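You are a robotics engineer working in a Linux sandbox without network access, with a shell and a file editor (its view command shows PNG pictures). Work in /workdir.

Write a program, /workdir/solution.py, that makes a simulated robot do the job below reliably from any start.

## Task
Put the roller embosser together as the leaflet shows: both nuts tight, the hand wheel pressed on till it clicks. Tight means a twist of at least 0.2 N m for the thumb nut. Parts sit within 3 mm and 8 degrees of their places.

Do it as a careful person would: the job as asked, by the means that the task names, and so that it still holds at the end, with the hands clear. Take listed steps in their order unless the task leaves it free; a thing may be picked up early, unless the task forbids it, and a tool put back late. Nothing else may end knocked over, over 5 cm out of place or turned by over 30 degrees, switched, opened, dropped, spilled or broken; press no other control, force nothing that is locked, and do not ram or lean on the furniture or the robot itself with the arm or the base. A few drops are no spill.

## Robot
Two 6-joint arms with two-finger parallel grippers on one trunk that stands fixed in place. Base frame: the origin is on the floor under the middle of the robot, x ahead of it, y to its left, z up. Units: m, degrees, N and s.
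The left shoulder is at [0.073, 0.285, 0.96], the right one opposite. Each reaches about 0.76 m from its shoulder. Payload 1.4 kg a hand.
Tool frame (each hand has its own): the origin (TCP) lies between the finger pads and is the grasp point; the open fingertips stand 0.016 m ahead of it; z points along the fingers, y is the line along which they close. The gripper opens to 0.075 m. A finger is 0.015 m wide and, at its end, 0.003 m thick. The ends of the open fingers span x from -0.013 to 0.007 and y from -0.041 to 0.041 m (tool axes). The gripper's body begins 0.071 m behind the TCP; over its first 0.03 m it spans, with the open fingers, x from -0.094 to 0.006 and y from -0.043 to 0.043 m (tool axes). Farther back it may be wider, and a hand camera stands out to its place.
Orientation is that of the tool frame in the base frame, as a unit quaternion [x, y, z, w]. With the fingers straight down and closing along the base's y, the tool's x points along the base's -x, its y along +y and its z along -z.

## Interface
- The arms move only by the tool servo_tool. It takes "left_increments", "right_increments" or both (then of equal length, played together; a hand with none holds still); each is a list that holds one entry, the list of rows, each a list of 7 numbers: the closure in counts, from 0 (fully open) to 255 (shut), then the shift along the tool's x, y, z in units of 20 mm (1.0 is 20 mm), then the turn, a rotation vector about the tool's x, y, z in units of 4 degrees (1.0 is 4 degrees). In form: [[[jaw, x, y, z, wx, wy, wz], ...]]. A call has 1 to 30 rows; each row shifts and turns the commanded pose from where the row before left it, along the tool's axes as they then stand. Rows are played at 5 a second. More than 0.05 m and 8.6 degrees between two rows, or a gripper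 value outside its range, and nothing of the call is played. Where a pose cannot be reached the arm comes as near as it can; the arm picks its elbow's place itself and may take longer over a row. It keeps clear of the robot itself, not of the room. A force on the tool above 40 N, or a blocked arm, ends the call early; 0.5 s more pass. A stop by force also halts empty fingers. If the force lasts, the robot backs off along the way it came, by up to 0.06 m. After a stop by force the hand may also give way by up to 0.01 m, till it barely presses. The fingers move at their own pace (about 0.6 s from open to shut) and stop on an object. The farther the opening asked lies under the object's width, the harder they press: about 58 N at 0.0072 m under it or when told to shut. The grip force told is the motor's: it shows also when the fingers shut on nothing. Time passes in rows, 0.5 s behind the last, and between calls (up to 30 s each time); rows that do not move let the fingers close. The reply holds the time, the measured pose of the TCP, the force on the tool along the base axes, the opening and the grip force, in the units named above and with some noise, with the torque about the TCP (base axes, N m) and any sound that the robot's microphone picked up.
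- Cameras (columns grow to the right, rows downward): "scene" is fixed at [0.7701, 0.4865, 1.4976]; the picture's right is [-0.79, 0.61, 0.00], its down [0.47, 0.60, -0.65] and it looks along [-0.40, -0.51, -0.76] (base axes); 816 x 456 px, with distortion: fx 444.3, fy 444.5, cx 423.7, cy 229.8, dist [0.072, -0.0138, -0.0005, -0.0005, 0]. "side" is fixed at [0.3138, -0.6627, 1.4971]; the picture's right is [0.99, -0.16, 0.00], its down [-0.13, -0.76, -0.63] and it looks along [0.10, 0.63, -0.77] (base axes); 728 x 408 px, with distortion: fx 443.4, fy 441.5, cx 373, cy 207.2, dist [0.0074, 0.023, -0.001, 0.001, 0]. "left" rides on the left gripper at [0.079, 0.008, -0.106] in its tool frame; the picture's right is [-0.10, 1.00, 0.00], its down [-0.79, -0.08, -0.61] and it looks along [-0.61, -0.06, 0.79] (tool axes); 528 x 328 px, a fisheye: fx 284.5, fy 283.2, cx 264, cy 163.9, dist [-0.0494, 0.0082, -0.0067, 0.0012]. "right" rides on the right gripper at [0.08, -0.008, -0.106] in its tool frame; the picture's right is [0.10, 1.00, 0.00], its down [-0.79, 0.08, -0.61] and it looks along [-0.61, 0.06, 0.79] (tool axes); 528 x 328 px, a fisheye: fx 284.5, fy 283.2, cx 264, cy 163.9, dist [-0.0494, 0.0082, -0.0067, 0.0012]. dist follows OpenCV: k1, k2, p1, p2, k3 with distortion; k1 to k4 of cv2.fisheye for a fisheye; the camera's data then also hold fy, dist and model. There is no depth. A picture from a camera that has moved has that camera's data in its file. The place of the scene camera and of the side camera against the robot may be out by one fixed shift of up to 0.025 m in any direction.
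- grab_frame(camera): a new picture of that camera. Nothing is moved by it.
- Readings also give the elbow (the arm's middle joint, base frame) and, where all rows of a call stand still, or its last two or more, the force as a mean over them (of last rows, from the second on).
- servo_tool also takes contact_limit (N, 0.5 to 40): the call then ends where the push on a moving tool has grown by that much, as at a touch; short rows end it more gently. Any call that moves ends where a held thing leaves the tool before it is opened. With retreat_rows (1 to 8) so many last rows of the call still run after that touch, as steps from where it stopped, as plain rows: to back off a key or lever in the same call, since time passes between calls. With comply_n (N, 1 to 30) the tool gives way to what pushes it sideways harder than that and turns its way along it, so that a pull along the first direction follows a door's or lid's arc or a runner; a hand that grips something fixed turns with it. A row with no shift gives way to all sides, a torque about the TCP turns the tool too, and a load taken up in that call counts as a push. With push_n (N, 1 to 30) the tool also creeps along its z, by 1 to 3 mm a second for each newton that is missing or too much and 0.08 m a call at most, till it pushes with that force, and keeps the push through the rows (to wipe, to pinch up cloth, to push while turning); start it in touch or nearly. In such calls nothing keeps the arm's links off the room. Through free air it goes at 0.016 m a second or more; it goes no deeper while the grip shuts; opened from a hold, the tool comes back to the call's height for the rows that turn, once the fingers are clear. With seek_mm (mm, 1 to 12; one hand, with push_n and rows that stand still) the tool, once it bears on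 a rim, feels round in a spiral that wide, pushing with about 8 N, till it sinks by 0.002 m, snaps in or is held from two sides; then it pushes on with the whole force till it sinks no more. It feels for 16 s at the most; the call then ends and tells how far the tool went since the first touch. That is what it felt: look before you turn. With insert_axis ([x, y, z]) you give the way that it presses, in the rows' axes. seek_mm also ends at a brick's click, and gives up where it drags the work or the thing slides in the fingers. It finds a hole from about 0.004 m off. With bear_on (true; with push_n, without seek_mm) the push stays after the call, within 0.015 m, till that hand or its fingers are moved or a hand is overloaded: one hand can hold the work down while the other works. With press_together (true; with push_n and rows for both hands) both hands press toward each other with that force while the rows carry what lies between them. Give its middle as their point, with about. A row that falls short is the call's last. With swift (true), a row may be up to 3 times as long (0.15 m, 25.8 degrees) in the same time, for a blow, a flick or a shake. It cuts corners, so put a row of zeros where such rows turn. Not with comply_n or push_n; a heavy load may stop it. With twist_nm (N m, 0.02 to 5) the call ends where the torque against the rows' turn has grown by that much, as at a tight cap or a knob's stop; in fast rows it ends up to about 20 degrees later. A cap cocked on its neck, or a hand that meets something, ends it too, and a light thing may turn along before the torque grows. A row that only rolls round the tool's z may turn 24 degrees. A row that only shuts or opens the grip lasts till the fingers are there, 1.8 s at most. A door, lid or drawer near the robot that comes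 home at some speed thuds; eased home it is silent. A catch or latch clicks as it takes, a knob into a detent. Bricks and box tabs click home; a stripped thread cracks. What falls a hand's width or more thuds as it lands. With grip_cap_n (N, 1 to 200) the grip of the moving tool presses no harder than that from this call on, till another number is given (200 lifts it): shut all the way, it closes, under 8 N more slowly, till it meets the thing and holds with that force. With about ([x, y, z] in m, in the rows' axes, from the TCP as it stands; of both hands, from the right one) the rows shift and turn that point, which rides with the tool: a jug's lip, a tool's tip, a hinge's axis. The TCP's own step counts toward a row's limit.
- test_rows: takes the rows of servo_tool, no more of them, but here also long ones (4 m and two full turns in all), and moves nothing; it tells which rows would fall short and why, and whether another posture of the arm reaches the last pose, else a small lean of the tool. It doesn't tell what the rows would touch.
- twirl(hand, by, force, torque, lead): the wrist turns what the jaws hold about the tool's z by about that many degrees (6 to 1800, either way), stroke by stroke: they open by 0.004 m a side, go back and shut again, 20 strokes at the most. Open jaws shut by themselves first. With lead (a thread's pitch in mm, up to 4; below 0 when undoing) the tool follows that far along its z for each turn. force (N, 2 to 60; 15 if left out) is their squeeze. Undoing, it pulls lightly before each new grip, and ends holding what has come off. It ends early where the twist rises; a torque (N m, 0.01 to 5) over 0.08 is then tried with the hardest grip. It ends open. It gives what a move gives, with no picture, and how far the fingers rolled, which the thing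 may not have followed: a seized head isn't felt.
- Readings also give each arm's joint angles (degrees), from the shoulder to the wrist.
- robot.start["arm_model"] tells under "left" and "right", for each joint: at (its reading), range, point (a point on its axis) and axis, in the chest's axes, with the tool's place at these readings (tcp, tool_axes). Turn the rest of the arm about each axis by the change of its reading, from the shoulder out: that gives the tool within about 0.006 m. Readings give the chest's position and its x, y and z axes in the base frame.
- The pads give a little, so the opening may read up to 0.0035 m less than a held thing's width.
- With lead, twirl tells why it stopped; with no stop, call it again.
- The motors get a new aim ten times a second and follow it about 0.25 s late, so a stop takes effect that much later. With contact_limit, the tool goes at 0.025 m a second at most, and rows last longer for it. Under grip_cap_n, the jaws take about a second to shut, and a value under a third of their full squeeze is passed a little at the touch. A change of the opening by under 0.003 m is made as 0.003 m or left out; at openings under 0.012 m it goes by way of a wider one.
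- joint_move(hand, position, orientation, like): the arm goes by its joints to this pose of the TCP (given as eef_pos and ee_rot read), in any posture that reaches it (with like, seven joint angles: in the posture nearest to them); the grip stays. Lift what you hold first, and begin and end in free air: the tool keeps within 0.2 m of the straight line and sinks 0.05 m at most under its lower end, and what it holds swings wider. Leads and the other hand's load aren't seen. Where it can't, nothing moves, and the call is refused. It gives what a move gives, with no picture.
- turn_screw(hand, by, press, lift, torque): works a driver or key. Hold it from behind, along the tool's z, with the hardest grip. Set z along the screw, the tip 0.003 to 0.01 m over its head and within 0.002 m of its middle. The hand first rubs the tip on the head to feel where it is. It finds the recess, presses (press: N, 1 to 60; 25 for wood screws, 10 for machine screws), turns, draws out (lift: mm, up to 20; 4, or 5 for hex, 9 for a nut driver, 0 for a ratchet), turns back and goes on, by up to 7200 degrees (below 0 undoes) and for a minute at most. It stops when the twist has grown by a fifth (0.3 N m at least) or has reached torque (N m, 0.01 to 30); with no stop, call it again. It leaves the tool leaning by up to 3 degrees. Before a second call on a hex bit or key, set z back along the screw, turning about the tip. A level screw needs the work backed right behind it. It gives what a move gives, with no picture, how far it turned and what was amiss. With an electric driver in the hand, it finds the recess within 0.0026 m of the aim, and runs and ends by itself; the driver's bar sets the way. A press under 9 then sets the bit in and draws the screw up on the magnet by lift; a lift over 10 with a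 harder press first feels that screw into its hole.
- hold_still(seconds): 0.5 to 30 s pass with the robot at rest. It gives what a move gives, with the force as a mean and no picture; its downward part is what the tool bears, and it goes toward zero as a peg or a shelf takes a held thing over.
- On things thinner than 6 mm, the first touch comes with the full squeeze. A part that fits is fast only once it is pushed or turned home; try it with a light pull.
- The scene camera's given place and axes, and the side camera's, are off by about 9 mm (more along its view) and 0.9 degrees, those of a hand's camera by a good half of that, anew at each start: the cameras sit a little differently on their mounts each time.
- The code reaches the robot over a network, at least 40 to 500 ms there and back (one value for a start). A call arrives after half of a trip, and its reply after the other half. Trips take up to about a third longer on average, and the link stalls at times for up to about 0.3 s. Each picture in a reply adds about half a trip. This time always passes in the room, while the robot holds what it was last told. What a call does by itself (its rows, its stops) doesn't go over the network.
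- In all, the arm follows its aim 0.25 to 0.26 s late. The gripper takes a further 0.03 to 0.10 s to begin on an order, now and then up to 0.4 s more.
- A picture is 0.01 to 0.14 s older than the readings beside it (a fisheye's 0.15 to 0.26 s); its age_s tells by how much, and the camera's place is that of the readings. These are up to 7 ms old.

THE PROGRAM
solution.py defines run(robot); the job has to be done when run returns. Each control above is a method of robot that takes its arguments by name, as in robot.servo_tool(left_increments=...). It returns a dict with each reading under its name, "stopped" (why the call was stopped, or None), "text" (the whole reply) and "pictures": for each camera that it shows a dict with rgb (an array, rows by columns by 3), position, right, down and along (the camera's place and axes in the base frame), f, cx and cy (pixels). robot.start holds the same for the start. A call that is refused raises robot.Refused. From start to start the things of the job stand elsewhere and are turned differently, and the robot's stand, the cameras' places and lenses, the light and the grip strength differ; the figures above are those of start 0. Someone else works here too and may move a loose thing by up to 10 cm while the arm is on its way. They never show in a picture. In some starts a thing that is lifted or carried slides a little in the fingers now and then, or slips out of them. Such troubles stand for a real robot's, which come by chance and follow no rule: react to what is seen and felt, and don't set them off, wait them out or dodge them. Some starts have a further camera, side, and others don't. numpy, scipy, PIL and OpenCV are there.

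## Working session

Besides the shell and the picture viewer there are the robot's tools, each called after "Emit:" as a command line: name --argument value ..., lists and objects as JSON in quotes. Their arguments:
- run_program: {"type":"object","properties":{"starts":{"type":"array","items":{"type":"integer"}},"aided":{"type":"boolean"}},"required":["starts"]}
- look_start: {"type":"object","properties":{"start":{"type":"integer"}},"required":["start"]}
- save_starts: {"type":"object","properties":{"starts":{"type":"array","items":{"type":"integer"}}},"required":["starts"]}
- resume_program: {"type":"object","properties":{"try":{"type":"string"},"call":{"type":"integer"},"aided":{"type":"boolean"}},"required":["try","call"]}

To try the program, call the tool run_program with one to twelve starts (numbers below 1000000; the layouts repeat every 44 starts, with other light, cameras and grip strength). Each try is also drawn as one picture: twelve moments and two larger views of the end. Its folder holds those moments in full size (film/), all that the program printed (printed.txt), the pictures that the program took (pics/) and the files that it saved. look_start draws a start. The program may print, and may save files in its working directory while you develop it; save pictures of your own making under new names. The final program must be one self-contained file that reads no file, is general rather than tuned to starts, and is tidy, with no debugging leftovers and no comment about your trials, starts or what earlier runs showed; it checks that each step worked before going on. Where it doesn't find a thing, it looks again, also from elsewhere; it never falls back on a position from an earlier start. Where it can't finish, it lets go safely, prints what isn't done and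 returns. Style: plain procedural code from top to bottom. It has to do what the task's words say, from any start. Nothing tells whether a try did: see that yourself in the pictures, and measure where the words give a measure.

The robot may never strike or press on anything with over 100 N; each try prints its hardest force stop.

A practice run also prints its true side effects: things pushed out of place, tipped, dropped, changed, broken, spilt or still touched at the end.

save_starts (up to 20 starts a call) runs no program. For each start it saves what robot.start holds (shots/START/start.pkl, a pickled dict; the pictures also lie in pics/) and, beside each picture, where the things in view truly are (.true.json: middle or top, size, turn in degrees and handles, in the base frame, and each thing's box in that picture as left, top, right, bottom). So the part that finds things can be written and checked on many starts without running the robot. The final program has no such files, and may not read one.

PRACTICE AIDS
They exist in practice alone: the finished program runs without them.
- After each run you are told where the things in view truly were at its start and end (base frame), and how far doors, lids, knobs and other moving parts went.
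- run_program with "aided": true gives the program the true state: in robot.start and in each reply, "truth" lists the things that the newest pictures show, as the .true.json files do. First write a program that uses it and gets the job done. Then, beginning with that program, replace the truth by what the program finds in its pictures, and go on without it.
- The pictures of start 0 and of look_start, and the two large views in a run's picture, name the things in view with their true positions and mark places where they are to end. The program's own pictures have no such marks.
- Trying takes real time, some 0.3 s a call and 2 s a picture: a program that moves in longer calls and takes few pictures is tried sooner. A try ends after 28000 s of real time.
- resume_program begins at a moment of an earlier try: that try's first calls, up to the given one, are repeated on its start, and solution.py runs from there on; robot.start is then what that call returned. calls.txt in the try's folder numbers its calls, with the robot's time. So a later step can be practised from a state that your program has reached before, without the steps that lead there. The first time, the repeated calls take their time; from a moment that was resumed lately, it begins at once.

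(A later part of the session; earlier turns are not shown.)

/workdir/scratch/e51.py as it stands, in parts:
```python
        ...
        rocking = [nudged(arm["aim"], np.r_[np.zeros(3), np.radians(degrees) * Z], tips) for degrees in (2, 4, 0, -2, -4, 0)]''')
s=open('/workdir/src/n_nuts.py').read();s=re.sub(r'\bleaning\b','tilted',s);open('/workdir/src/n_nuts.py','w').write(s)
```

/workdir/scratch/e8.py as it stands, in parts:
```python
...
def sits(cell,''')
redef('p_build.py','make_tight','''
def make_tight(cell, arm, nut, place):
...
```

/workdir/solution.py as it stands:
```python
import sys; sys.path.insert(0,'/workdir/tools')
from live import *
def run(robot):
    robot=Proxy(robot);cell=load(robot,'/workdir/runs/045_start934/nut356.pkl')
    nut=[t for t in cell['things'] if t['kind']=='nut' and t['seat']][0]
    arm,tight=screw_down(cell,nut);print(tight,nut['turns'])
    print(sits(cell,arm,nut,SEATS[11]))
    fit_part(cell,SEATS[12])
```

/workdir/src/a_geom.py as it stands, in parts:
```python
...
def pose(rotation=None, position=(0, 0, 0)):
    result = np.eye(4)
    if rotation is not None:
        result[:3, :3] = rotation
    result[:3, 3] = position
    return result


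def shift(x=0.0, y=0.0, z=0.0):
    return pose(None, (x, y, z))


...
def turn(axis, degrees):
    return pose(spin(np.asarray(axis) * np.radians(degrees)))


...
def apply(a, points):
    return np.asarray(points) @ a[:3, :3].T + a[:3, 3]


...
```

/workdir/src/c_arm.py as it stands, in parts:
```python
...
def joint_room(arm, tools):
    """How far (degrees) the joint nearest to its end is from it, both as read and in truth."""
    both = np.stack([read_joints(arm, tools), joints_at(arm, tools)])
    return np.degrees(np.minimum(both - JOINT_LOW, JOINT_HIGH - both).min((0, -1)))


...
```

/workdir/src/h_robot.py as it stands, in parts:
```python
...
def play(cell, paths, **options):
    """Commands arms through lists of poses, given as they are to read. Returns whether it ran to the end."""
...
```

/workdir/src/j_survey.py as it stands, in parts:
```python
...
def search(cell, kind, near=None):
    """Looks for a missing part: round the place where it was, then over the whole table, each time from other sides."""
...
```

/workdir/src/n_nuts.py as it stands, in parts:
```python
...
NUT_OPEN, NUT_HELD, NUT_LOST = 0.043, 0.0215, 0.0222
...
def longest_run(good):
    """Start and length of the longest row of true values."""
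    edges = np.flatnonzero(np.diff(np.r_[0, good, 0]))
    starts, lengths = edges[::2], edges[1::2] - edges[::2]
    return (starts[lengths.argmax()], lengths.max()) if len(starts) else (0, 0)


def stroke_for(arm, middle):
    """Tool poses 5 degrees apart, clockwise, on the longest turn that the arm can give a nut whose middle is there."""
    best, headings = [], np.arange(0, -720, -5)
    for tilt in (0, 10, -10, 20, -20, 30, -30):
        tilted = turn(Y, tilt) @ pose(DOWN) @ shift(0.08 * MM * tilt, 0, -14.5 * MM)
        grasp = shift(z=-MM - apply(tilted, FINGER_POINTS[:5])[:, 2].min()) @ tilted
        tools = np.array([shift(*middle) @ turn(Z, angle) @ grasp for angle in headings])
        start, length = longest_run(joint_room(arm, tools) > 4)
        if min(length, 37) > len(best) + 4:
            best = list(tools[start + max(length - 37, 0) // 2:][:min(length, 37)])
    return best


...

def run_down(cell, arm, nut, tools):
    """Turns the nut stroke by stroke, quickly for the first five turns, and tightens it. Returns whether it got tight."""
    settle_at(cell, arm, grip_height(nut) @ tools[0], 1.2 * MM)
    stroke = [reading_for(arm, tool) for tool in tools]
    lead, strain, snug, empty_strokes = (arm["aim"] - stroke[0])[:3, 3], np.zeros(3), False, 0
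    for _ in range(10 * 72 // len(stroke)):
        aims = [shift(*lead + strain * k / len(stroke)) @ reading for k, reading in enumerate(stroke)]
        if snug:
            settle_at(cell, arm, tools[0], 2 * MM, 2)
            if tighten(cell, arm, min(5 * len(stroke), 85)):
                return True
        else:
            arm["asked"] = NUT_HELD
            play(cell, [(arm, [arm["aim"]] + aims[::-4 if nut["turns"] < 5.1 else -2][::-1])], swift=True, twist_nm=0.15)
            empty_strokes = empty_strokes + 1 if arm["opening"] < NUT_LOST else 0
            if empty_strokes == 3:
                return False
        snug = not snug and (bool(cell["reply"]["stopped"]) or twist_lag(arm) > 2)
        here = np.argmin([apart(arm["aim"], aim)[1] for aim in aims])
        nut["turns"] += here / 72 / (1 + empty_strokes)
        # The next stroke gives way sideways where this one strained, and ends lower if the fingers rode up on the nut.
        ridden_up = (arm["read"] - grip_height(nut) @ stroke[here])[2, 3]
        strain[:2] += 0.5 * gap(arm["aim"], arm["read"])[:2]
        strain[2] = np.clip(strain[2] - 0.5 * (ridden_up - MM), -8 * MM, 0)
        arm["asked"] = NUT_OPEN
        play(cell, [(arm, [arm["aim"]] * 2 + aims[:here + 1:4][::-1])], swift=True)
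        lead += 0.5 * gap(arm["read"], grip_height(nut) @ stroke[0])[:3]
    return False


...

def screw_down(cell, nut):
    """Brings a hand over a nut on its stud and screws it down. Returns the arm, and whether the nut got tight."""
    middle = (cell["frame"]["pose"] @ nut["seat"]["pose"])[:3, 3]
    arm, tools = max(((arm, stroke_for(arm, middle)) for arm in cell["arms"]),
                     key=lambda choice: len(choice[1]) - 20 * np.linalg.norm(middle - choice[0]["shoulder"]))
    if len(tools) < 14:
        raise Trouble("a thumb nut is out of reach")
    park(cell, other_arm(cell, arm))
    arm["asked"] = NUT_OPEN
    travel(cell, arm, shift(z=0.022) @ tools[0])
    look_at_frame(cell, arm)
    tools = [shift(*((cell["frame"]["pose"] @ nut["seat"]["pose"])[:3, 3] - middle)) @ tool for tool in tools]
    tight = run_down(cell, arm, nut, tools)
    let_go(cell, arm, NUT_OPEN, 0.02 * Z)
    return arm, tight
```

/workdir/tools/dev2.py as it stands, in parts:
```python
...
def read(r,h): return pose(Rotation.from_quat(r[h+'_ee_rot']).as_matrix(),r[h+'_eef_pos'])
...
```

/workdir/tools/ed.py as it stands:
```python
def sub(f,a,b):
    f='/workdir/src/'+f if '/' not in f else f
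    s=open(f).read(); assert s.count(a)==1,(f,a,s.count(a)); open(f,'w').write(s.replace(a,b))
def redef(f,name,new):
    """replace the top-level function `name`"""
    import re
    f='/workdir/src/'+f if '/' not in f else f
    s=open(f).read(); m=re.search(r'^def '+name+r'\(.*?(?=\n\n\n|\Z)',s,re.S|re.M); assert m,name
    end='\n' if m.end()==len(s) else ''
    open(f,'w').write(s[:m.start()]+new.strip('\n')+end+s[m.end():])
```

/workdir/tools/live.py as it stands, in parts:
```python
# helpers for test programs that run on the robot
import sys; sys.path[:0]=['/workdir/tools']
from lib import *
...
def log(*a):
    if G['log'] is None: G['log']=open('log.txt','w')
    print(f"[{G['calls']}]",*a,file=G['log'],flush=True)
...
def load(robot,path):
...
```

```bash
cd /workdir && cp scratch/solution_045.py solution.py; cut -c1-190 runs/046_start934/log.txt | head -120; head -60 runs/046_start934/moves.txt; ls runs/046_start934 | head -40
```

```text
[356] SAVED nut356
[357]        lag [ 3.32 -0.19  4.6  -0.03 -0.79 -0.13] F [4.3, 1.4, 2.3] T [-0.01, 0.04, -0.01] w 0.0428 
[358] look F0.58 [-0.01  1.76  0.18]
[359]        lag [ 1.01 -3.12  0.2  -0.27 -0.26 -0.25] F [7.2, 3.3, 1.0] T [-0.03, -0.02, 0.02] w 0.0428 
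[360]        lag [ 1.8  -1.5   2.63 -0.26 -0.47 -0.11] F [3.9, 1.2, 0.7] T [-0.05, 0.04, 0.04] w 0.0428 
[361]        lag [ 1.51 -1.18  0.46 -0.25 -0.5  -0.07] F [1.6, 0.3, 0.4] T [0.04, 0.0, -0.01] w 0.0428 
[362]        lag [ 0.85 -4.59  0.35 -0.47  0.1   0.09] F [7.4, 4.6, 1.7] T [-0.04, 0.05, 0.04] w 0.0247 
[363]        lag [-1.59 -0.48 -3.84 -0.59  0.82  0.16] F [3.3, 2.2, -0.4] T [-0.02, 0.03, -0.07] w 0.0428 
[364]        lag [-0.51 -8.29 -4.02 -1.79  0.89 -0.06] F [-7.3, -8.1, 0.2] T [0.06, 0.07, 0.06] w 0.0234 
[365]        lag [-2.24 -0.7  -2.31 -0.71  0.61 -0.06] F [-4.4, -2.1, -0.9] T [-0.05, -0.01, -0.04] w 0.0433 
[366]        lag [-2.22  2.19  6.55  0.15 -0.16  0.77] F [-6.0, -5.1, -0.4] T [0.02, 0.02, 0.06] w 0.0215 
[367]        lag [-2.8  -1.11 -1.94 -0.46  0.84  0.07] F [-5.1, -2.0, -0.9] T [-0.06, -0.02, -0.05] w 0.0433 
[368]        lag [ 1.29 -1.58 10.1  -0.18 -0.35  0.33] F [2.3, 1.5, 2.9] T [0.02, 0.07, 0.03] w 0.0215 
[369]        lag [-2.46 -0.73 -5.12 -0.84  0.82  0.43] F [1.0, 0.3, 0.6] T [-0.06, 0.05, -0.01] w 0.0426 
[370]        lag [-1.39 -1.49 11.92 -0.01 -0.37  0.63] F [-4.3, -4.0, 0.5] T [0.06, 0.0, 0.03] w 0.0217 
[371]        lag [-0.49 -0.99  5.32 -0.27 -0.35  0.16] F [-1.31, -1.16, 0.79] T [-0.04, 0.01, 0.03] w 0.0426 
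[372]        lag [-0.4  -1.12  1.07 -0.24 -0.21  0.19] F [0.1, -1.5, 0.2] T [0.01, -0.02, 0.03] w 0.0426 
[372] SCREWED False 1.1 t=595
[374] look F0.70 [ 0.   -0.91 -0.18]
[374] CHECK true [(array([0.4, 0.3, 5. ]), 0)]
[374]   fit False 0.19 c0.35 [-0.05 -0.02  1.36  0.    0.    0.  ]
[374]   fit True 0.70 c0.47 [ 0.7   0.4   6.54 -0.23  0.27  0.  ]
[376] look F0.45 [ 0.34 -1.15  0.93]
[376] CHECK true [(array([0.4, 0.3, 5. ]), 0)]
[376]   fit False 0.19 c0.29 [ 0.13 -0.09  0.21 -0.   -0.04  0.  ]
[376]   fit True 0.41 c0.53 [-0.29  0.15  6.79 -0.19 -0.15 -0.  ]
[378] look F0.43 [ 0.05  0.5  -0.78]
[378] CHECK true [(array([0.4, 0.3, 5. ]), 0)]
[378]   fit False 0.18 c0.27 [-0.11 -0.03 -0.15 -0.09 -0.04 -0.  ]
[378]   fit True 0.41 c0.47 [-0.1  -0.32  4.79  0.16  0.03  0.  ]
[378] DOES NOT SIT
[378] ==== SEAT 12 thumb nut t=603
[378] PLAN nut t=603 cpu 1.8 left cost 22 moves 1 rise 0.0 open 40 w 26 skew 0
[382] look F0.74 [-0.57 -1.01  0.01]
[388] take True w 23.2 [0.98 0.   0.04 0.   0.03 0.  ]
[391] TRAVEL FAILED left [ 12.41 -14.49   7.34  -3.99  -3.29   0.59]
[392] look F0.02 [-0.  0.  0.] P0.32,0.47/227 slip [ 0. -0. -0.  0.  0.  0.] at [20.91  4.97 12.8  -5.91 -4.5  -0.94] true []
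[392] put_in False
[392] SET DOWN
[393] NOTE heard: thud, thud, thud
[393] STOPPED servo_tool stopped in row 8 (left hand): the held thing left the tool; the commanded pose is now the measured one
[393] SLIP lag [0. 0. 0. 0. 0. 0.] F [-0.4, 0.7, -0.4] T [-0.02, 0.01, 0.02] w 0.0 stopped in row 8 (left hand): the held thing left the tool; the commanded pose is now the measured one
[395] FORGET nut [391.05 175.03 889.78]
[395] SEARCH nut [0.39 0.18 0.75] t=634
[395] SAVED search395
[466] SEARCHED nut 0 t=759 [(array([366., 123., 751.]), 90)] true [(array([511., 155., 111.]), 0)]
[466] PLAN nut t=759 cpu 3.4 right cost 44 moves 1 rise 0.0 open 45 w 26 skew 12
[468] hover True 0.83 [ 0.26  0.69  0.4  -0.    0.01  0.34] match 0.73 beyond [-4.27 -3.18  0.08 -0.37  0.48 -0.17]
[475] take True w 23.4 [-0.61  0.    0.38  0.   -0.33  0.  ]
[477] look F0.01 [-0.  0.  0.] P0.80,0.82/201 slip [ 1.26  0.01  0.4   0.21 -0.07  0.08] at [-4.91  5.92 13.92  1.95  1.   -0.34] true []
[477] put_in False
[477] SET DOWN
[487] fit_frame False [-0.  0.  0.  0.  0.  0.]
[487] SEARCH frame [0.44 0.05 0.75] t=802
[487] SAVED search487
[519] FORGET nut [365.73 123.14 751.18]
[576] SEARCHED frame 1 t=968 [(array([ 580., -138.,  752.]), 0)] true [(array([431., 157.,  56.]), 0)]
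[357] r [493.1 -31.8 895.6] tilt 30 F [4.3, 1.4, 2.3] w 42.8
[359] r [489.1 -31.4 872.7] tilt 30 F [7.2, 3.3, 1.0] w 42.8
[360] r [491.6 -26.8 876.1] tilt 30 F [3.9, 1.2, 0.7] w 42.8
[361] r [490.9 -27.4 872. ] tilt 30 F [1.6, 0.3, 0.4] w 42.8
[362] r [489.5 -23.7 870.3] tilt 28 F [7.4, 4.6, 1.7] w 24.7
[363] r [487.8 -26.7 867.7] tilt 30 F [3.3, 2.2, -0.4] w 42.8
[364] r [490.2 -30.2 868.9] tilt 28 F [-7.3, -8.1, 0.2] w 23.4
[365] r [488.8 -27.5 872.2] tilt 30 F [-4.4, -2.1, -0.9] w 43.3
[366] r [489.4 -23.9 880.1] tilt 28 F [-6.0, -5.1, -0.4] w 21.5
[367] r [489.4 -28.1 873.2] tilt 30 F [-5.1, -2.0, -0.9] w 43.3
[368] r [492.7 -26.5 880.2] tilt 28 F [2.3, 1.5, 2.9] w 21.5
[369] r [490.6 -27.6 870.1] tilt 30 F [1.0, 0.3, 0.6] w 42.6
[370] r [490.9 -27.3 880. ] tilt 28 F [-4.3, -4.0, 0.5] w 21.7
[371] r [491.8 -26.8 873.4] tilt 28 F [-1.8, -0.7, 0.8] w 42.6
[372] r [491.9 -27.1 889.2] tilt 28 F [0.1, -1.5, 0.2] w 42.6
[373] r [484.5 -16.4 904.3] tilt 27 F [3.5, 2.1, 1.7] w 42.6
[375] r [478.  -20.7 901. ] tilt 26 F [-1.6, -1.2, -0.7] w 42.6
[377] r [477.5 -27.9 899.7] tilt 25 F [1.4, 0.3, 0.5] w 42.6
[379] r [ 308.9 -391.7 1017.4] tilt 9 F [-3.1, 2.2, -2.1] w 42.6
[380] l [490.7 -12.3 921.6] tilt 20 F [-1.4, 0.3, 0.6] w 40.1
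[380] r [ 308.4 -391.6 1017.5] tilt 9 F [0.4, 0.1, -1.0] w 42.6
[381] l [490.7 -13.6 911.7] tilt 20 F [-2.7, 0.9, -0.2] w 40.1
[383] l [486.7 -12.5 884.6] tilt 20 F [3.1, -0.3, 0.7] w 40.1
[384] l [488.9 -13.3 893.9] tilt 21 F [-0.2, 0.2, 1.3] w 40.1
[385] l [489.  -14.4 896.5] tilt 21 F [3.5, -0.9, 0.0] w 40.1
[386] l [487.7 -19.7 875.9] tilt 21 F [3.1, -1.5, 1.0] w 40.1
[387] l [486.1 -19.1 875.2] tilt 20 F [-3.7, 1.3, 0.0] w 23.2
[388] l [486.8 -16.8 877.2] tilt 18 F [-5.2, -0.6, -12.2] w 23.2
[389] l [386.9  84.8 883.4] tilt 17 F [2.8, -3.1, -10.3] w 23.6
[390] l [354.2 109.7 884.3] tilt 19 F [5.0, -3.1, -13.0] w 24.3
[391] l [352.9 108.8 884.4] tilt 21 F [-5.0, 3.7, -17.5] w 24.1
[393] l [391.6 177.3 908.6] tilt 15 F [-0.4, 0.7, -0.4] w 0.0
[394] l [391.6 177.4 908.5] tilt 15 F [0.9, 0.4, 0.1] w 40.1
[395] l [391.  177.6 926.8] tilt 14 F [-0.1, 0.6, 0.5] w 40.1
[396] l [373.7 220.5 927.7] tilt 5 F [1.2, -1.2, -0.8] w 14.1
[398] l [375.3 141.4 929.9] tilt 4 F [2.3, -0.5, 1.4] w 14.1
[400] l [454.8 379.7 919.3] tilt 1 F [-1.4, -0.2, -0.4] w 14.1
[402] l [579.7 423.4 895.5] tilt 26 F [-4.1, 0.7, -0.3] w 14.1
[404] l [550.  189.3 908.1] tilt 16 F [-2.8, 1.0, -0.1] w 14.1
[406] l [416.2 175.6 917. ] tilt 4 F [3.1, -0.7, 1.3] w 14.1
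[408] l [ 307.3  390.7 1019.5] tilt 9 F [2.4, 0.6, 2.6] w 14.1
[409] r [392.9 -17.5 904.5] tilt 6 F [0.5, 0.6, 0.1] w 13.7
[411] r [527.4 -99.2 892.8] tilt 16 F [0.0, -0.2, 1.0] w 13.7
[413] r [ 436.  -178.   908.1] tilt 1 F [2.4, 0.1, 0.3] w 13.7
[415] r [ 603.3 -288.1  885.9] tilt 21 F [-0.7, 0.1, 0.4] w 13.7
[417] r [ 509.7 -322.9  892.8] tilt 5 F [-4.8, 0.1, -3.7] w 13.7
[419] r [ 417.2 -317.1  915.3] tilt 9 F [0.6, 0.1, -0.4] w 13.7
[421] r [ 312.1 -390.1 1017.6] tilt 10 F [-0.1, 1.1, -1.7] w 13.7
[422] l [364.1 422.9 814.1] tilt 8 F [-0.5, -0.3, 0.9] w 14.1
[424] l [354.2 486.3 812.5] tilt 8 F [-1.6, -0.8, -0.7] w 14.1
[426] l [532.4 349.3 826.1] tilt 1 F [8.3, 1.5, -0.2] w 14.1
[428] l [ 309.5  389.9 1017.1] tilt 9 F [0.2, -0.2, -1.3] w 14.1
[429] r [ 649.5 -269.5  810. ] tilt 32 F [6.6, -0.1, 1.9] w 13.7
[431] r [ 306.4 -389.6 1011.3] tilt 8 F [-0.4, 1.0, -2.0] w 13.7
[432] l [350.6 525.3 815.7] tilt 8 F [-1.6, -2.5, -0.3] w 14.1
[432] r [ 308.6 -390.1 1013.7] tilt 9 F [-1.0, 1.2, -2.8] w 13.7
[434] l [ 309.1  390.7 1016.3] tilt 9 F [2.3, 1.7, 1.7] w 14.1
[435] r [ 636.  -290.8  806.7] tilt 28 F [-1.5, -0.1, 1.7] w 13.7
[437] r [ 309.  -388.4 1013.8] tilt 9 F [1.9, -0.9, -0.7] w 13.7
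[438] l [396.4  42.2 892. ] tilt 6 F [4.4, -1.7, 0.8] w 14.1
358_look.jpg
358_look.view
374_check_nut.jpg
374_check_nut.view
376_check_nut.jpg
376_check_nut.view
378_check_nut.jpg
378_check_nut.view
382_look.jpg
382_look.view
392_nut.jpg
392_nut.view
468_hover_nut.jpg
468_hover_nut.view
477_nut.jpg
477_nut.view
487_frame.jpg
calls.txt
film
film.png
log.txt
moves.txt
nut356.pkl
pics
printed.txt
search395.pkl
search487.pkl
solution.py
```

View /workdir/runs/046_start934/film.png

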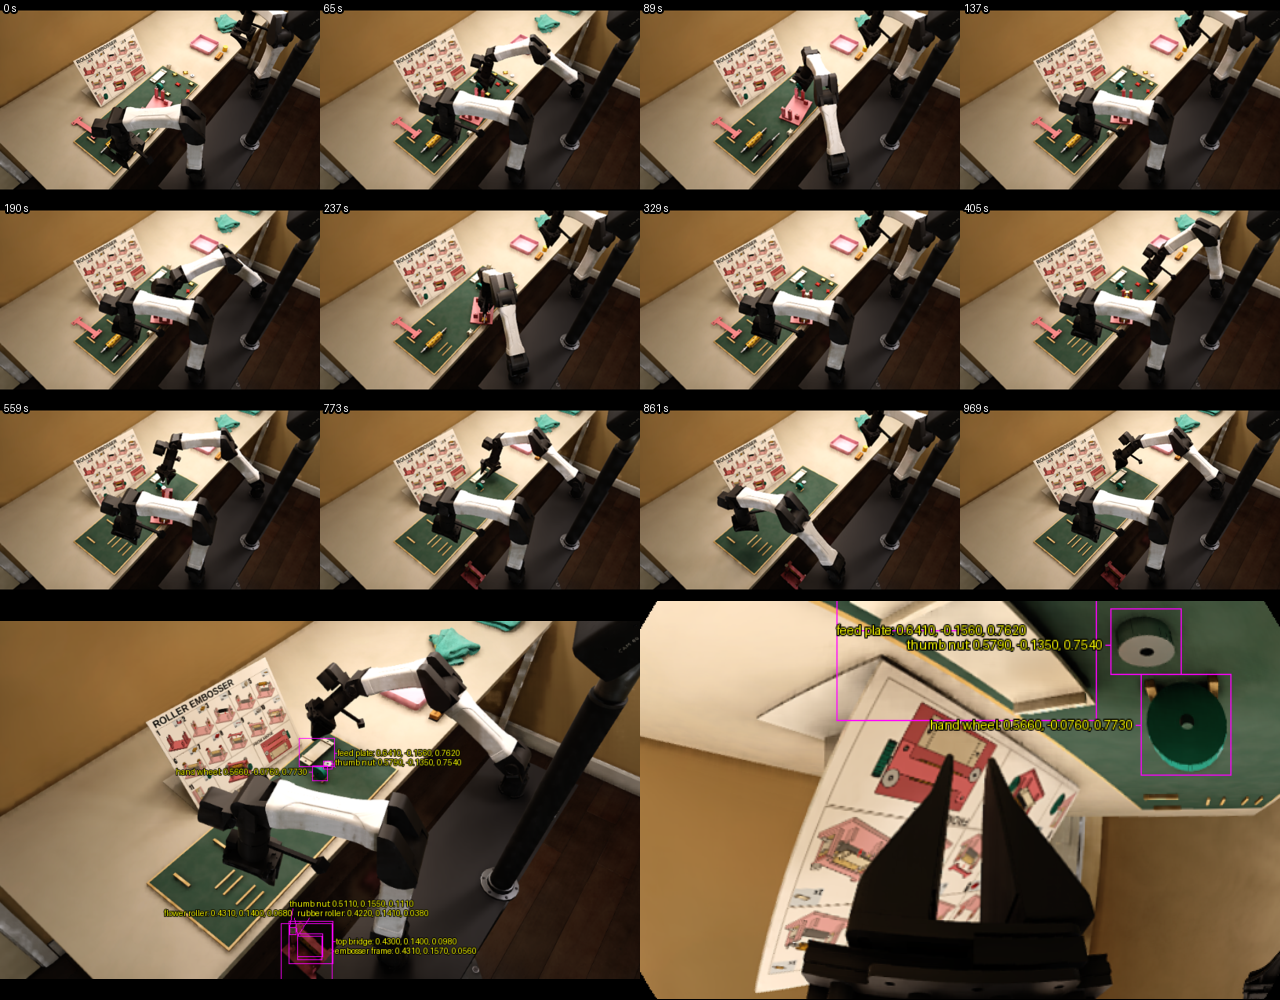

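```bash
cd /workdir && export OMP_NUM_THREADS=1 OPENBLAS_NUM_THREADS=1 && cat > scratch/f4.py <<'E'
import sys,glob,os,re; sys.path[:0]=['/workdir/tools']
import live
from live import *
def lens(arm,middle):
    out=[];headings=np.arange(0,-720,-5)
    for tilt in (0, 10, -10, 20, -20, 30, -30):
        tilted = turn(Y, tilt) @ pose(DOWN) @ shift(0.08 * MM * tilt, 0, -14.5 * MM)
        grasp = shift(z=-MM - apply(tilted, FINGER_POINTS[:5])[:, 2].min()) @ tilted
        tools = np.array([shift(*middle) @ turn(Z, angle) @ grasp for angle in headings])
        out.append(int(longest_run(joint_room(arm, tools) > 4)[1]))
    return out
for f in sorted(glob.glob('runs/04[45]*/nut*.pkl')):
    cell=load(None,f);n=int(re.search(r'nut(\d+)',f)[1])
    nut=[t for t in cell['things'] if t['kind']=='nut' and t['seat']]
    nut=min(nut,key=lambda t:t.get('turns',0))
    if nut.get('turns',0)>0: continue
    middle=(cell['frame']['pose']@nut['seat']['pose'])[:3,3]
    L=open(os.path.dirname(f)+'/log.txt').read();m=re.search(r'SAVED nut%d\n.*?\[(\d+)\] SCREWED (\w+) (\S+)'%n,L,re.S)
    W=[float(x)*1000 for x in re.findall(r'w (0\.02\d+)',m[0])]
    print(f[5:-4].replace('_start',' '),middle[:2],lens(cell['arms'][0],middle),lens(cell['arms'][1],middle),m[2],m[3],'calls',int(m[1])-n,'minw',min(W+[99]))
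E
python scratch/f4.py; cat src/n_check.py; sed -n 1,163p src/m_frame.py
```

```text
044 926/nut314 [ 0.47 -0.06] [0, 0, 0, 2, 11, 3, 25] [10, 7, 44, 7, 38, 6, 36] True 6.0 calls 40 minw 23.0
044 926/nut374 [0.35 0.06] [47, 49, 45, 15, 43, 12, 40] [15, 9, 44, 8, 41, 7, 38] True 6.1 calls 46 minw 23.0
044 929/nut390 [0.44 0.02] [10, 7, 44, 7, 39, 7, 36] [5, 5, 36, 5, 35, 6, 35] True 6.0 calls 36 minw 23.7
044 929/nut529 [0.32 0.13] [47, 49, 44, 50, 42, 16, 40] [3, 5, 0, 5, 32, 5, 33] True 6.0 calls 44 minw 22.9
044 931/nut338 [ 0.46 -0.03] [0, 2, 0, 3, 24, 4, 29] [3, 5, 29, 5, 33, 6, 34] False 1.4 calls 13 minw 22.0
044 931/nut441 [0.35 0.09] [46, 48, 44, 17, 42, 13, 40] [4, 6, 33, 5, 34, 6, 34] True 6.1 calls 44 minw 22.9
044 932/nut317 [ 0.45 -0.11] [0, 0, 0, 0, 0, 1, 17] [46, 12, 44, 10, 42, 8, 40] True 6.0 calls 36 minw 23.2
044 932/nut372 [0.33 0.  ] [46, 19, 44, 13, 42, 10, 40] [45, 17, 43, 12, 41, 10, 39] True 6.1 calls 47 minw 23.0
044 933/nut353 [ 0.46 -0.07] [0, 0, 0, 1, 0, 2, 22] [14, 8, 44, 8, 41, 7, 37] True 6.1 calls 42 minw 22.9
044 933/nut418 [0.35 0.05] [46, 47, 45, 14, 42, 11, 40] [45, 10, 44, 9, 42, 7, 39] True 6.0 calls 42 minw 22.9
044 934/nut373 [ 0.48 -0.03] [0, 1, 0, 3, 18, 3, 27] [0, 3, 0, 4, 28, 4, 31] False 3.0 calls 23 minw 21.5
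044 935/nut342 [ 0.45 -0.03] [0, 3, 0, 3, 27, 4, 31] [10, 7, 45, 7, 39, 6, 37] True 6.0 calls 38 minw 23.0
044 935/nut404 [0.33 0.08] [46, 48, 44, 17, 42, 13, 40] [12, 8, 45, 7, 41, 7, 37] True 6.0 calls 41 minw 23.0
044 936/nut407 [ 0.51 -0.01] [0, 0, 0, 1, 5, 3, 23] [0, 1, 0, 2, 16, 3, 26] True 6.1 calls 51 minw 23.0
044 936/nut481 [0.38 0.1 ] [46, 48, 44, 15, 42, 12, 40] [0, 3, 0, 4, 26, 4, 31] True 6.0 calls 39 minw 23.0
044 965/nut333 [0.46 0.  ] [2, 4, 0, 5, 31, 5, 33] [4, 4, 0, 5, 32, 5, 34] True 6.0 calls 42 minw 22.9
044 965/nut397 [0.34 0.12] [46, 48, 44, 17, 42, 14, 40] [4, 5, 0, 5, 33, 5, 33] True 6.0 calls 43 minw 23.0
044 966/nut358 [ 0.45 -0.02] [4, 5, 0, 5, 34, 5, 34] [8, 6, 44, 6, 37, 6, 35] True 6.0 calls 38 minw 23.099999999999998
044 966/nut417 [0.33 0.09] [46, 48, 44, 19, 42, 15, 40] [10, 7, 45, 7, 39, 7, 37] True 6.0 calls 37 minw 23.2
045 1000/nut462 [0.44 0.08] [15, 9, 44, 7, 40, 7, 37] [0, 0, 0, 1, 7, 3, 24] True 6.1 calls 38 minw 23.2
045 1000/nut535 [0.32 0.19] [47, 49, 45, 22, 42, 16, 39] [0, 0, 0, 0, 0, 1, 20] True 6.0 calls 40 minw 22.9
045 1002/nut322 [ 0.45 -0.06] [0, 0, 0, 2, 16, 3, 26] [16, 9, 44, 8, 42, 7, 38] True 6.0 calls 39 minw 22.9
045 1002/nut384 [0.33 0.06] [46, 48, 44, 16, 42, 12, 40] [46, 11, 44, 8, 42, 8, 40] True 6.0 calls 40 minw 23.0
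045 1003/nut355 [ 0.45 -0.02] [4, 5, 0, 5, 34, 6, 34] [9, 7, 44, 6, 38, 7, 36] True 6.0 calls 38 minw 23.0
045 1003/nut416 [0.33 0.1 ] [46, 48, 44, 20, 42, 15, 39] [9, 7, 44, 6, 38, 7, 36] True 6.0 calls 57 minw 23.0
045 1004/nut364 [0.45 0.06] [19, 10, 44, 8, 43, 8, 39] [0, 1, 0, 2, 14, 3, 26] True 6.0 calls 41 minw 23.0
045 1004/nut430 [0.33 0.18] [47, 49, 45, 51, 42, 18, 39] [0, 0, 0, 0, 0, 2, 21] True 6.0 calls 40 minw 23.0
045 1005/nut384 [ 0.46 -0.01] [3, 5, 0, 5, 32, 5, 34] [4, 5, 34, 5, 34, 6, 34] True 6.2 calls 43 minw 22.9
045 1005/nut450 [0.34 0.1 ] [47, 49, 45, 18, 43, 14, 39] [6, 6, 41, 5, 36, 6, 35] True 6.1 calls 43 minw 22.9
045 924/nut434 [ 0.46 -0.08] [0, 0, 0, 1, 0, 2, 22] [7, 6, 40, 6, 36, 6, 34] True 6.0 calls 34 minw 23.2
045 924/nut502 [0.35 0.05] [46, 48, 44, 14, 42, 12, 40] [8, 7, 42, 7, 36, 6, 35] True 6.1 calls 44 minw 23.0
045 934/nut356 [ 0.49 -0.02] [0, 1, 0, 2, 14, 3, 26] [0, 2, 0, 3, 20, 3, 28] False 1.1 calls 14 minw 21.5
045 942/nut388 [0.46 0.04] [6, 6, 38, 6, 36, 5, 34] [0, 0, 0, 2, 13, 3, 25] True 6.0 calls 53 minw 23.400000000000002
045 942/nut465 [0.34 0.16] [47, 49, 44, 18, 42, 14, 39] [0, 0, 0, 2, 8, 2, 24] True 6.1 calls 42 minw 23.0
045 989/nut434 [0.44 0.01] [11, 8, 44, 7, 40, 6, 37] [0, 3, 0, 4, 30, 5, 32] True 6.0 calls 52 minw 23.0
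045 989/nut517 [0.33 0.14] [47, 49, 45, 51, 42, 16, 39] [0, 1, 0, 3, 18, 3, 26] True 6.0 calls 40 minw 23.0
045 993/nut313 [ 0.44 -0.07] [0, 1, 0, 2, 19, 4, 27] [46, 12, 44, 9, 42, 8, 40] True 6.1 calls 40 minw 22.9
045 993/nut401 [0.34 0.06] [46, 48, 44, 15, 42, 13, 40] [21, 10, 44, 8, 42, 8, 40] True 6.0 calls 40 minw 23.0
045 998/nut326 [ 0.46 -0.02] [2, 4, 0, 4, 29, 5, 31] [8, 7, 44, 7, 37, 6, 35] True 6.1 calls 55 minw 23.400000000000002
045 998/nut400 [0.34 0.09] [46, 48, 44, 18, 42, 14, 40] [11, 7, 44, 7, 39, 6, 37] True 6.0 calls 40 minw 23.099999999999998
045 999/nut355 [ 0.49 -0.05] [0, 0, 0, 0, 0, 1, 20] [3, 5, 0, 5, 33, 5, 33] True 6.1 calls 40 minw 22.9
045 999/nut415 [0.37 0.06] [46, 47, 44, 14, 42, 11, 40] [11, 7, 44, 7, 39, 6, 37] True 6.0 calls 58 minw 22.9


# ---------------------------------------------------------------- checking that a part sits

# In the frame, brass mirrors the pink round it.
COLOURS_IN_FRAME = dict(COLOURS, half=((0.6, -1.1, -0.6), (0.3, 0.3, 0.6)))
# How far (mm) before their places a nut and the hand wheel stand till they are screwed or pressed home.
STARTED_RISES = {"nut": (0.6, 6, 7.3), "wheel": (0.5, 2, 3.5, 5)}


def side_view(cell, arm, thing, earlier):
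    """A slanting view of a part in the frame, from a new side that shows well how far in it is."""
    go_to_see(cell, arm, thing, guide_axes(thing["kind"]).T[2:] @ cell["frame"]["pose"][:3, :3].T, earlier)
    return look_at_frame(cell, arm)


def stuck_poses(kind, place, least):
    """Poses in the frame in which a part may have stuck on its way in: level or, if it is long, with one end up."""
    rises = np.arange(least + 3.2 * MM, entry_rise(kind, place) + 4 * MM, 2.5 * MM)
    found = [shift(*rise * guide_axes(kind)[:, 2]) @ place for rise in rises]
    if SHAPES[kind]["radius"] > 0.04:
        span = 2 * (FEED_X if kind == "feed" else SLOT_X) * MM
        found += [shift(z=rise / 2) @ place @ turn(Y, side * np.degrees(rise / span)) for rise in rises[1:] for side in (-1, 1)]
    return found


def colour_share(views, thing, others):
    """The share of a part's visible surface that has its own colour rather than that of the frame or the mat."""
    shares = [[0.0]]
    for view in views:
        points = apply(thing["pose"], thing["shape"]["skin"])
        pixels = project(view["lens"], apply(inverse(view["camera"]), points))
        toward = unit(view["camera"][:3, 3] - points)
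        facing = (thing["shape"]["normals"] @ thing["pose"][:3, :3].T * toward).sum(1) > 0.3
        shown = facing & in_picture(view, pixels) & ~hidden(view, points + 0.5 * MM * toward, others + [thing])
        features = sample(colour_features(view), pixels)[shown]
        rivals = 0.3 + bell(features, *COLOURS["mat"]) + bell(features, *COLOURS["frame"])
        shares.append(bell(features, *COLOURS_IN_FRAME[thing["kind"]]) > rivals)
    return np.concatenate(shares).mean()


def fit_in_frame(cell, views, thing, poses):
    """The part's best fit close to one of these poses in the frame, marked with whether the views bear it out."""
    kind, others = thing["kind"], [other for other in cell["things"] if other is not thing]
    spread = spread_of((2 * MM if kind in ROLLERS else 0.6 * MM, 0.6 * MM, 0.5 * MM), 0.8, cell["frame"]["pose"][:3, :3])
    guesses = [make_thing(kind, cell["frame"]["pose"] @ where, spread) for where in poses]
    for guess in guesses:
        adjust(views, [guess], (3, 2, 2), others)
    best = max(guesses, key=lambda guess: guess["support"])
    coloured = colour_share(views, best, others) > 0.5
    best["there"] = best["support"] > 0.17 and coloured or best["support"] > 0.26 and kind not in SLIDERS
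    return best


def note_stuck(cell, thing, where):
    """Notes that a part is in the frame at this pose and has to come out again."""
    thing["seat"], thing["pose"] = {"pose": inverse(cell["frame"]["pose"]) @ where, "stuck": True}, where


def sits(cell, arm, thing, place, started=False):
    """Whether a part is in its place, or just started on its stud or stub. If it isn't, notes where it is stuck, or looks for it."""
    kind, views = thing["kind"], []
    rises = np.array(STARTED_RISES[kind] if started else (0, 1.3)) * MM
    thing["seat"], thing["pose"] = place, cell["frame"]["pose"] @ place["pose"]
    for lead in (0.06, 0.04, 0.0):
        views.append(side_view(cell, arm, thing, views))
        seated = fit_in_frame(cell, views, thing, [shift(*rise * guide_axes(kind)[:, 2]) @ place["pose"] for rise in rises])
        stuck = fit_in_frame(cell, views, thing, stuck_poses(kind, place["pose"], rises[-1]))
        if seated["there"] and (seated["support"] > stuck["support"] + lead or not stuck["there"]):
            return True
    if stuck["there"]:
        note_stuck(cell, thing, stuck["pose"])
    else:
        look_for(cell, thing)
    return False


# ---------------------------------------------------------------- sliding the frame to where both hands reach it

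WORK_SPOT, WORK_YAWS = np.array([0.39, 0.0]), (122, 114, 107)
# With its aim this far above the grasp, the soft arm bears a good half of the frame's weight.
EASING = 0.024


def clamp_fits(cell, where, spare):
    """Whether the hand wheel can be pressed with the frame at this pose or that much nearer to the robot."""
    return all(clamp_costs(cell, shift(-nearer) @ where).min() < 20 for nearer in (0, spare))


def working_place(cell):
    """The pose for the frame: near the robot, with room to turn there, and with its back to the right arm."""
    spots = apply(cell["mat"]["pose"], [(x * MM, y * MM, 0) for x in range(-100, 53, 8) for y in range(-128, 129, 16)])
    costs = (((spots[:, :2] - WORK_SPOT) / (0.06, 0.1)) ** 2).sum(1) + 9 * (spots[:, 0] < WORK_SPOT[0] - 0.008)
    for thing in cell["things"] + [cell["rests"]]:
        if thing is not cell["frame"] and not thing["seat"]:
            points = apply(thing["pose"], thing["shape"]["points"][::6])
            room = np.linalg.norm(spots[:, None, :2] - points[:, :2], axis=2).min(1) - np.linalg.norm(BASE_HALF)
            costs += np.minimum((np.maximum(0.05 - room, 0) / 0.025) ** 4, 0.7 if thing["kind"] in SMALL else np.inf)
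    ranked = sorted((cost + 0.02 * (WORK_YAWS[0] - yaw), k, yaw) for k, cost in enumerate(costs) for yaw in WORK_YAWS)
    places = [shift(*spots[k]) @ turn(Z, yaw) for _, k, yaw in ranked[:120]]
    return next((place for spare in (0.015, 0.006) for place in places if clamp_fits(cell, place, spare)), places[0])


def frame_path(start, end):
    """Poses of the frame while it first slides and then turns."""
    step = gap(start, end) * (1, 1, 0, 0, 0, 1)
    slides, turns = int(np.linalg.norm(step[:3]) / 0.009) + 1, int(np.degrees(abs(step[5])) / 4.5) + 1
    shares = [(k / slides, 0) for k in range(slides)] + [(1, k / turns) for k in range(turns)] + [(1, 1)]
    return np.array([nudged(start, step * np.repeat(share, 3)) for share in shares])


def in_the_way(thing, path):
    points = apply(thing["pose"], thing["shape"]["points"][::6])
    gaps = [np.linalg.norm(np.maximum(np.abs(apply(inverse(one), points)[:, :2]) - BASE_HALF, 0), axis=1).min() for one in path]
    return min(gaps) < min(0.02, gaps[0] - 0.003) or gaps[-1] < 0.025


def frame_grasps(cell):
    """Grasps on the frame's tall posts, or on its bridge once that is screwed on, with their widths and openings."""
    fitted = [make_thing(thing["kind"], thing["seat"]["pose"]) for thing in cell["things"] if thing["seat"]]
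    built, found = [make_thing("frame", np.eye(4))] + fitted, []
    holds = [((x, AXIS_Y + y, 74), closing, width) for x in (-SLOT_X, SLOT_X)
             for y, closing, width in ((-STUD_Y, X, 12), (STUD_Y, X, 12), (0, Y, 60))]
    if sum(thing["kind"] == "nut" for thing in fitted) == 2:
        holds = [((x, AXIS_Y, POST_TOP + 10), Y, 24) for x in (-40, 40)]
    for middle, axis, width in holds:
        for tilt in range(-40, 41, 10):
            for closing in (axis, -axis):
                along = -spin(np.radians(tilt) * closing) @ Z
                tool = pose(np.transpose([np.cross(closing, along), closing, along]), np.array(middle) * MM) @ shift(4 * MM)
                opening = min((width + 22) * MM, 0.075)
                rise = max(needed_rise(tool, opening, built, -along, 4 * MM), needed_rise(tool, width * MM, fitted, -along, -0.5 * MM))
                if rise <= 0 and outer_points(tool[None], [opening])[0, :, 2].min() > 0.052:
                    found.append((tool, width * MM, opening))
    return found


def plan_drag(cell, path):
    """The arm and grasp that take the frame farthest along its path, and the part of the path that they manage."""
    grasps, choices = frame_grasps(cell), []
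    if not grasps:
        return None
    tools = path @ np.array([grasp for grasp, _, _ in grasps])[:, None]
    all_costs = reach_costs(cell, tools.reshape(-1, 4, 4)).reshape(2, len(grasps), -1)
    for arm, arm_costs in zip(cell["arms"], all_costs):
        for grasp, costs in zip(grasps, arm_costs):
            count = np.argmax(np.r_[costs > 22, True])
            if count:
                choices.append((count - 0.1 * costs[:count].max() - 0.1 * costs[0], count, arm, grasp))
    best = None
    for mark, count, arm, (grasp, width, opening) in sorted(choices, key=lambda choice: -choice[0]):
        if best and mark <= best["mark"]:
            break
        barred = (k for k in range(0, count, 3) if needed_rise(path[k] @ grasp, opening, [STAND, cell["leaflet"]], Z, 0.022) > 0)
        free = next(barred, count + 2) - 2
        if free > 1 and (not best or mark - count + free > best["mark"]):
            best = {"mark": mark - count + free, "path": path[:free], "thing": cell["frame"], "arm": arm, "grasp": grasp,
                    "width": width, "opening": opening, "symmetry": np.eye(4), "skew": np.eye(4)}
    return best


def drag(cell, plan):
    """Takes hold of the frame, lifts that end off the mat, slides it along the planned path and lets it go."""
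    arm, frame = plan["arm"], cell["frame"]
    settle_at(cell, arm, grasp_pose(plan) @ shift(z=-0.04), 2 * MM, 1)
    advance(cell, arm, grasp_pose(plan))
    set_opening(cell, arm, 0.0)
    if grips(arm, plan["width"]):
        in_hand, sag = inverse(tool_now(arm)) @ frame["pose"], gap(arm["read"], arm["aim"])
        tools = [one @ inverse(in_hand) for one in frame_path(frame["pose"], plan["path"][-1])]
        way = [shift(z=EASING) @ nudged(reading_for(arm, tool), sag) for tool in tools]
        moving = play(cell, [(arm, line(arm["aim"], way[0], 0.06) + way + way[-1:])])
        for _ in range(3):
            behind = gap(tool_now(arm) @ in_hand, plan["path"][-1]) * (1, 1, 0, 0, 0, 1)
            if moving and (np.linalg.norm(behind[:2]) > 8 * MM or abs(behind[5]) > np.radians(3)):
                pivot = (arm["aim"] @ in_hand)[:3, 3]
                moving = play(cell, [(arm, line(arm["aim"], nudged(arm["aim"], 0.8 * behind, pivot), 0.05))])
        rested = tool_now(arm) @ in_hand
        move_frame(cell, shift(*rested[:2, 3], frame["pose"][2, 3]) @ turn(Z, heading(rested[:3, 0])))
        play(cell, [(arm, line(arm["aim"], nudged(reading_for(arm, frame["pose"] @ inverse(in_hand)), sag), 0.04))])
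    let_go(cell, arm, plan["opening"], -0.05 * tool_now(arm)[:3, 2])


def fit_frame(cell, view, doubt):
    """Fits the frame, which may be so far (m) from where it was. Returns whether the view bears it out."""
    guess = make_thing("frame", cell["frame"]["pose"], spread_of((doubt, doubt, 0.01 * MM), (0.01, 0.01, 500 * doubt)))
    others = [thing for thing in cell["things"] if thing is not cell["frame"]]
    search_thing([view], guess, others)
    adjust([view], [guess], (5, 4, 3, 3, 2, 2), others)
    if guess["support"] > LEAST_SUPPORT["frame"]:
        move_frame(cell, guess["pose"])
    return guess["support"] > LEAST_SUPPORT["frame"]


def find_frame(cell):
    """Looks at the frame, and searches for it if it isn't there."""
    frame = cell["frame"]
    spot = apply(frame["pose"], 0.04 * Z)
    view = view_of(cell, best_viewer(cell, spot), spot, 0.25)
    align(cell, view, frame)
    if not fit_frame(cell, view, 0.008):
        built = [thing for thing in cell["things"] if thing is frame or thing["seat"]]
        cell["things"] = [thing for thing in cell["things"] if not (thing is frame or thing["seat"])]
        found = the_frame(cell, frame["pose"][:3, 3])
        forget(cell, found)
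        cell["things"] += built
        move_frame(cell, found["pose"])


def clear_path(cell, path):
    """Lays aside the small parts that are in the frame's way, also those that turn up there meanwhile."""
    ghosts, handled = [make_thing("frame", one) for one in path[::-6]], []
    for _ in range(10):
        waiting = [thing for thing in loose_parts(cell) if thing["kind"] in SMALL and in_the_way(thing, path) and not among(thing, handled)]
        if waiting:
            handled.append(waiting[0])
            lay_aside(cell, waiting[0], ghosts)


def bring_frame(cell):
    """Slides and turns the frame to its working place, unless it is there."""
    goal, frame = working_place(cell), cell["frame"]
    for _ in range(8):
        distance, angle = apart(frame["pose"], goal)
        if distance < 0.022 and angle < 7 and clamp_fits(cell, frame["pose"], 0.006):
            return
        path = frame_path(frame["pose"], goal)
        clear_path(cell, path)
        plan = plan_drag(cell, path)
        if not plan:
            return
        arm = plan["arm"]
        park(cell, other_arm(cell, arm))
        arm["asked"] = plan["opening"]
        travel(cell, arm, grasp_pose(plan) @ shift(z=-0.06))
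        if look_at_frame(cell, arm)["frame seen"]:
            drag(cell, plan)
        find_frame(cell)
```

```bash
cd /workdir && export OMP_NUM_THREADS=1 OPENBLAS_NUM_THREADS=1 && cp scratch/src_bak11/n_nuts.py src/n_nuts.py && python - <<'E'
import sys; sys.path[:0]=['tools']
from ed import *
sub('n_nuts.py','''def stroke_for(arm, middle):
    """Tool poses 5 degrees apart, clockwise, on the longest turn that the arm can give a nut whose middle is there."""''',
'''def stroke_for(arm, middle, most):
    """So many tool poses at most, 5 degrees apart and clockwise, on the longest turn that the arm can give a nut there."""''')
sub('n_nuts.py','''        if min(length, 37) > len(best) + 4:
            best = list(tools[start + max(length - 37, 0) // 2:][:min(length, 37)])''',
'''        if min(length, most) > 1.14 * len(best):
            best = list(tools[start + max(length - most, 0) // 2:][:min(length, most)])''')
sub('n_nuts.py','def run_down(cell, arm, nut, tools):','def run_down(cell, arm, nut, tools, careful):')
sub('n_nuts.py','''            arm["asked"] = NUT_HELD
            play(cell, [(arm, [arm["aim"]] + aims[::-4 if nut["turns"] < 5.1 else -2][::-1])], swift=True, twist_nm=0.15)
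''','''            arm["asked"], pace = NUT_HELD, 2 if careful or nut["turns"] > 5.1 else 4
            play(cell, [(arm, [arm["aim"]] * (3 if careful else 1) + aims[::-pace][::-1])], swift=True, twist_nm=0.15)
''')
sub('n_nuts.py','''def screw_down(cell, nut):
    """Brings a hand over a nut on its stud and screws it down. Returns the arm, and whether the nut got tight."""''',
'''def screw_down(cell, nut, careful):
    """Screws a nut down on its stud, in short and slow strokes if care is asked for. Returns the arm, and whether the nut got tight."""''')
sub('n_nuts.py','stroke_for(arm, middle))','stroke_for(arm, middle, 17 if careful else 37))')
sub('n_nuts.py','run_down(cell, arm, nut, tools)\n','run_down(cell, arm, nut, tools, careful)\n')
sub('p_build.py','''    for _ in range(10):
        arm, tight = screw_down(cell, nut)''','''    for attempt in range(10):
        arm, tight = screw_down(cell, nut, attempt > 0)''')
E
grep -n "seat=None" -B8 -A4 src/l_handle.py; python - <<'E'
import re,glob
# rise of the hand in the lift after a take
R=[]
for d in sorted(glob.glob('/workdir/runs/04[2456]*')):
    try: L=open(d+'/log.txt').read();M=open(d+'/moves.txt').read()
    except: continue
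    mv={}
    for m in re.finditer(r'\[(\d+)\] ([lr]) \[([^\]]*)\] tilt \S+ F \[([^\]]*)\]',M): mv.setdefault(int(m[1]),[]).append((m[2],[float(x) for x in m[3].split()],[float(x) for x in m[4].split(',')]))
    for m in re.finditer(r'\[(\d+)\] take True w (\S+)',L):
        n=int(m[1])
        if n in mv and n-1 in mv:
            for a in mv[n]:
                for b in mv[n-1]:
                    if a[0]==b[0] and abs(a[1][2]-b[1][2])>.6: R.append((round(a[1][2]-b[1][2],1),a[2][2],m[2],d[14:],n))
R.sort();print(len(R));print(*R[:14],sep='\n');print(*sorted(R,key=lambda r:r[1])[:10],sep='\n')
E
```

```text
113-    if held_up or not grips(arm, plan["width"]):
114-        thing.update(unsure=True, misses=thing["misses"] + 1)
115-        arm["shunned"].append(tool)
116-        let_go(cell, arm, plan["opening"], -APPROACH * tool[:3, 2])
117-        return False
118-    arm["in hand"] = arm["as taken"] = squared_up(inverse(tool_now(arm)) @ thing["pose"] @ plan["symmetry"], inverse(plan["grasp"]))
119-    arm["way back"] = {"held": tool_now(arm) @ arm["in hand"], "pose": thing["pose"], "rise": 0.0, "opening": plan["opening"]}
120-    arm["held"], arm["width"] = thing, plan["width"]
121:    thing.update(seat=None, misses=0)
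122-    advance(cell, arm, shift(z=0.03) @ tool_now(arm))
123-    return True
124-
125-
403
(2.0, -12.2, '23.2', '046_start934', 388)
(4.5, -0.3, '18.4', '045_start924', 149)
(11.1, -3.9, '23.2', '045_start924', 385)
(11.4, -3.1, '1.8', '044_start936', 549)
(12.3, -3.1, '23.0', '045_start934', 321)
(12.5, -4.7, '29.3', '045_start934', 205)
(12.7, -4.5, '29.2', '044_start936', 222)
(12.7, -2.7, '22.9', '045_start999', 318)
(13.0, -3.9, '23.0', '044_start934', 337)
(13.5, -3.6, '29.5', '045_start999', 195)
(13.8, -1.2, '1.8', '044_start936', 532)
(14.0, -1.5, '2.2', '044_start936', 563)
(14.2, -0.1, '2.0', '045_start942', 537)
(15.0, -4.4, '29.3', '044_start934', 224)
(2.0, -12.2, '23.2', '046_start934', 388)
(22.2, -6.5, '29.3', '044_start966', 198)
(18.4, -5.8, '29.3', '044_start931', 179)
(16.4, -5.6, '29.3', '045_start924', 244)
(23.1, -5.5, '29.2', '044_start933', 97)
(24.7, -5.2, '29.4', '045_start989', 187)
(19.6, -5.1, '29.4', '045_start998', 169)
(23.2, -5.1, '29.4', '045_start993', 161)
(20.9, -5.0, '29.3', '044_start965', 177)
(15.5, -4.9, '29.4', '045_start1003', 173)
```

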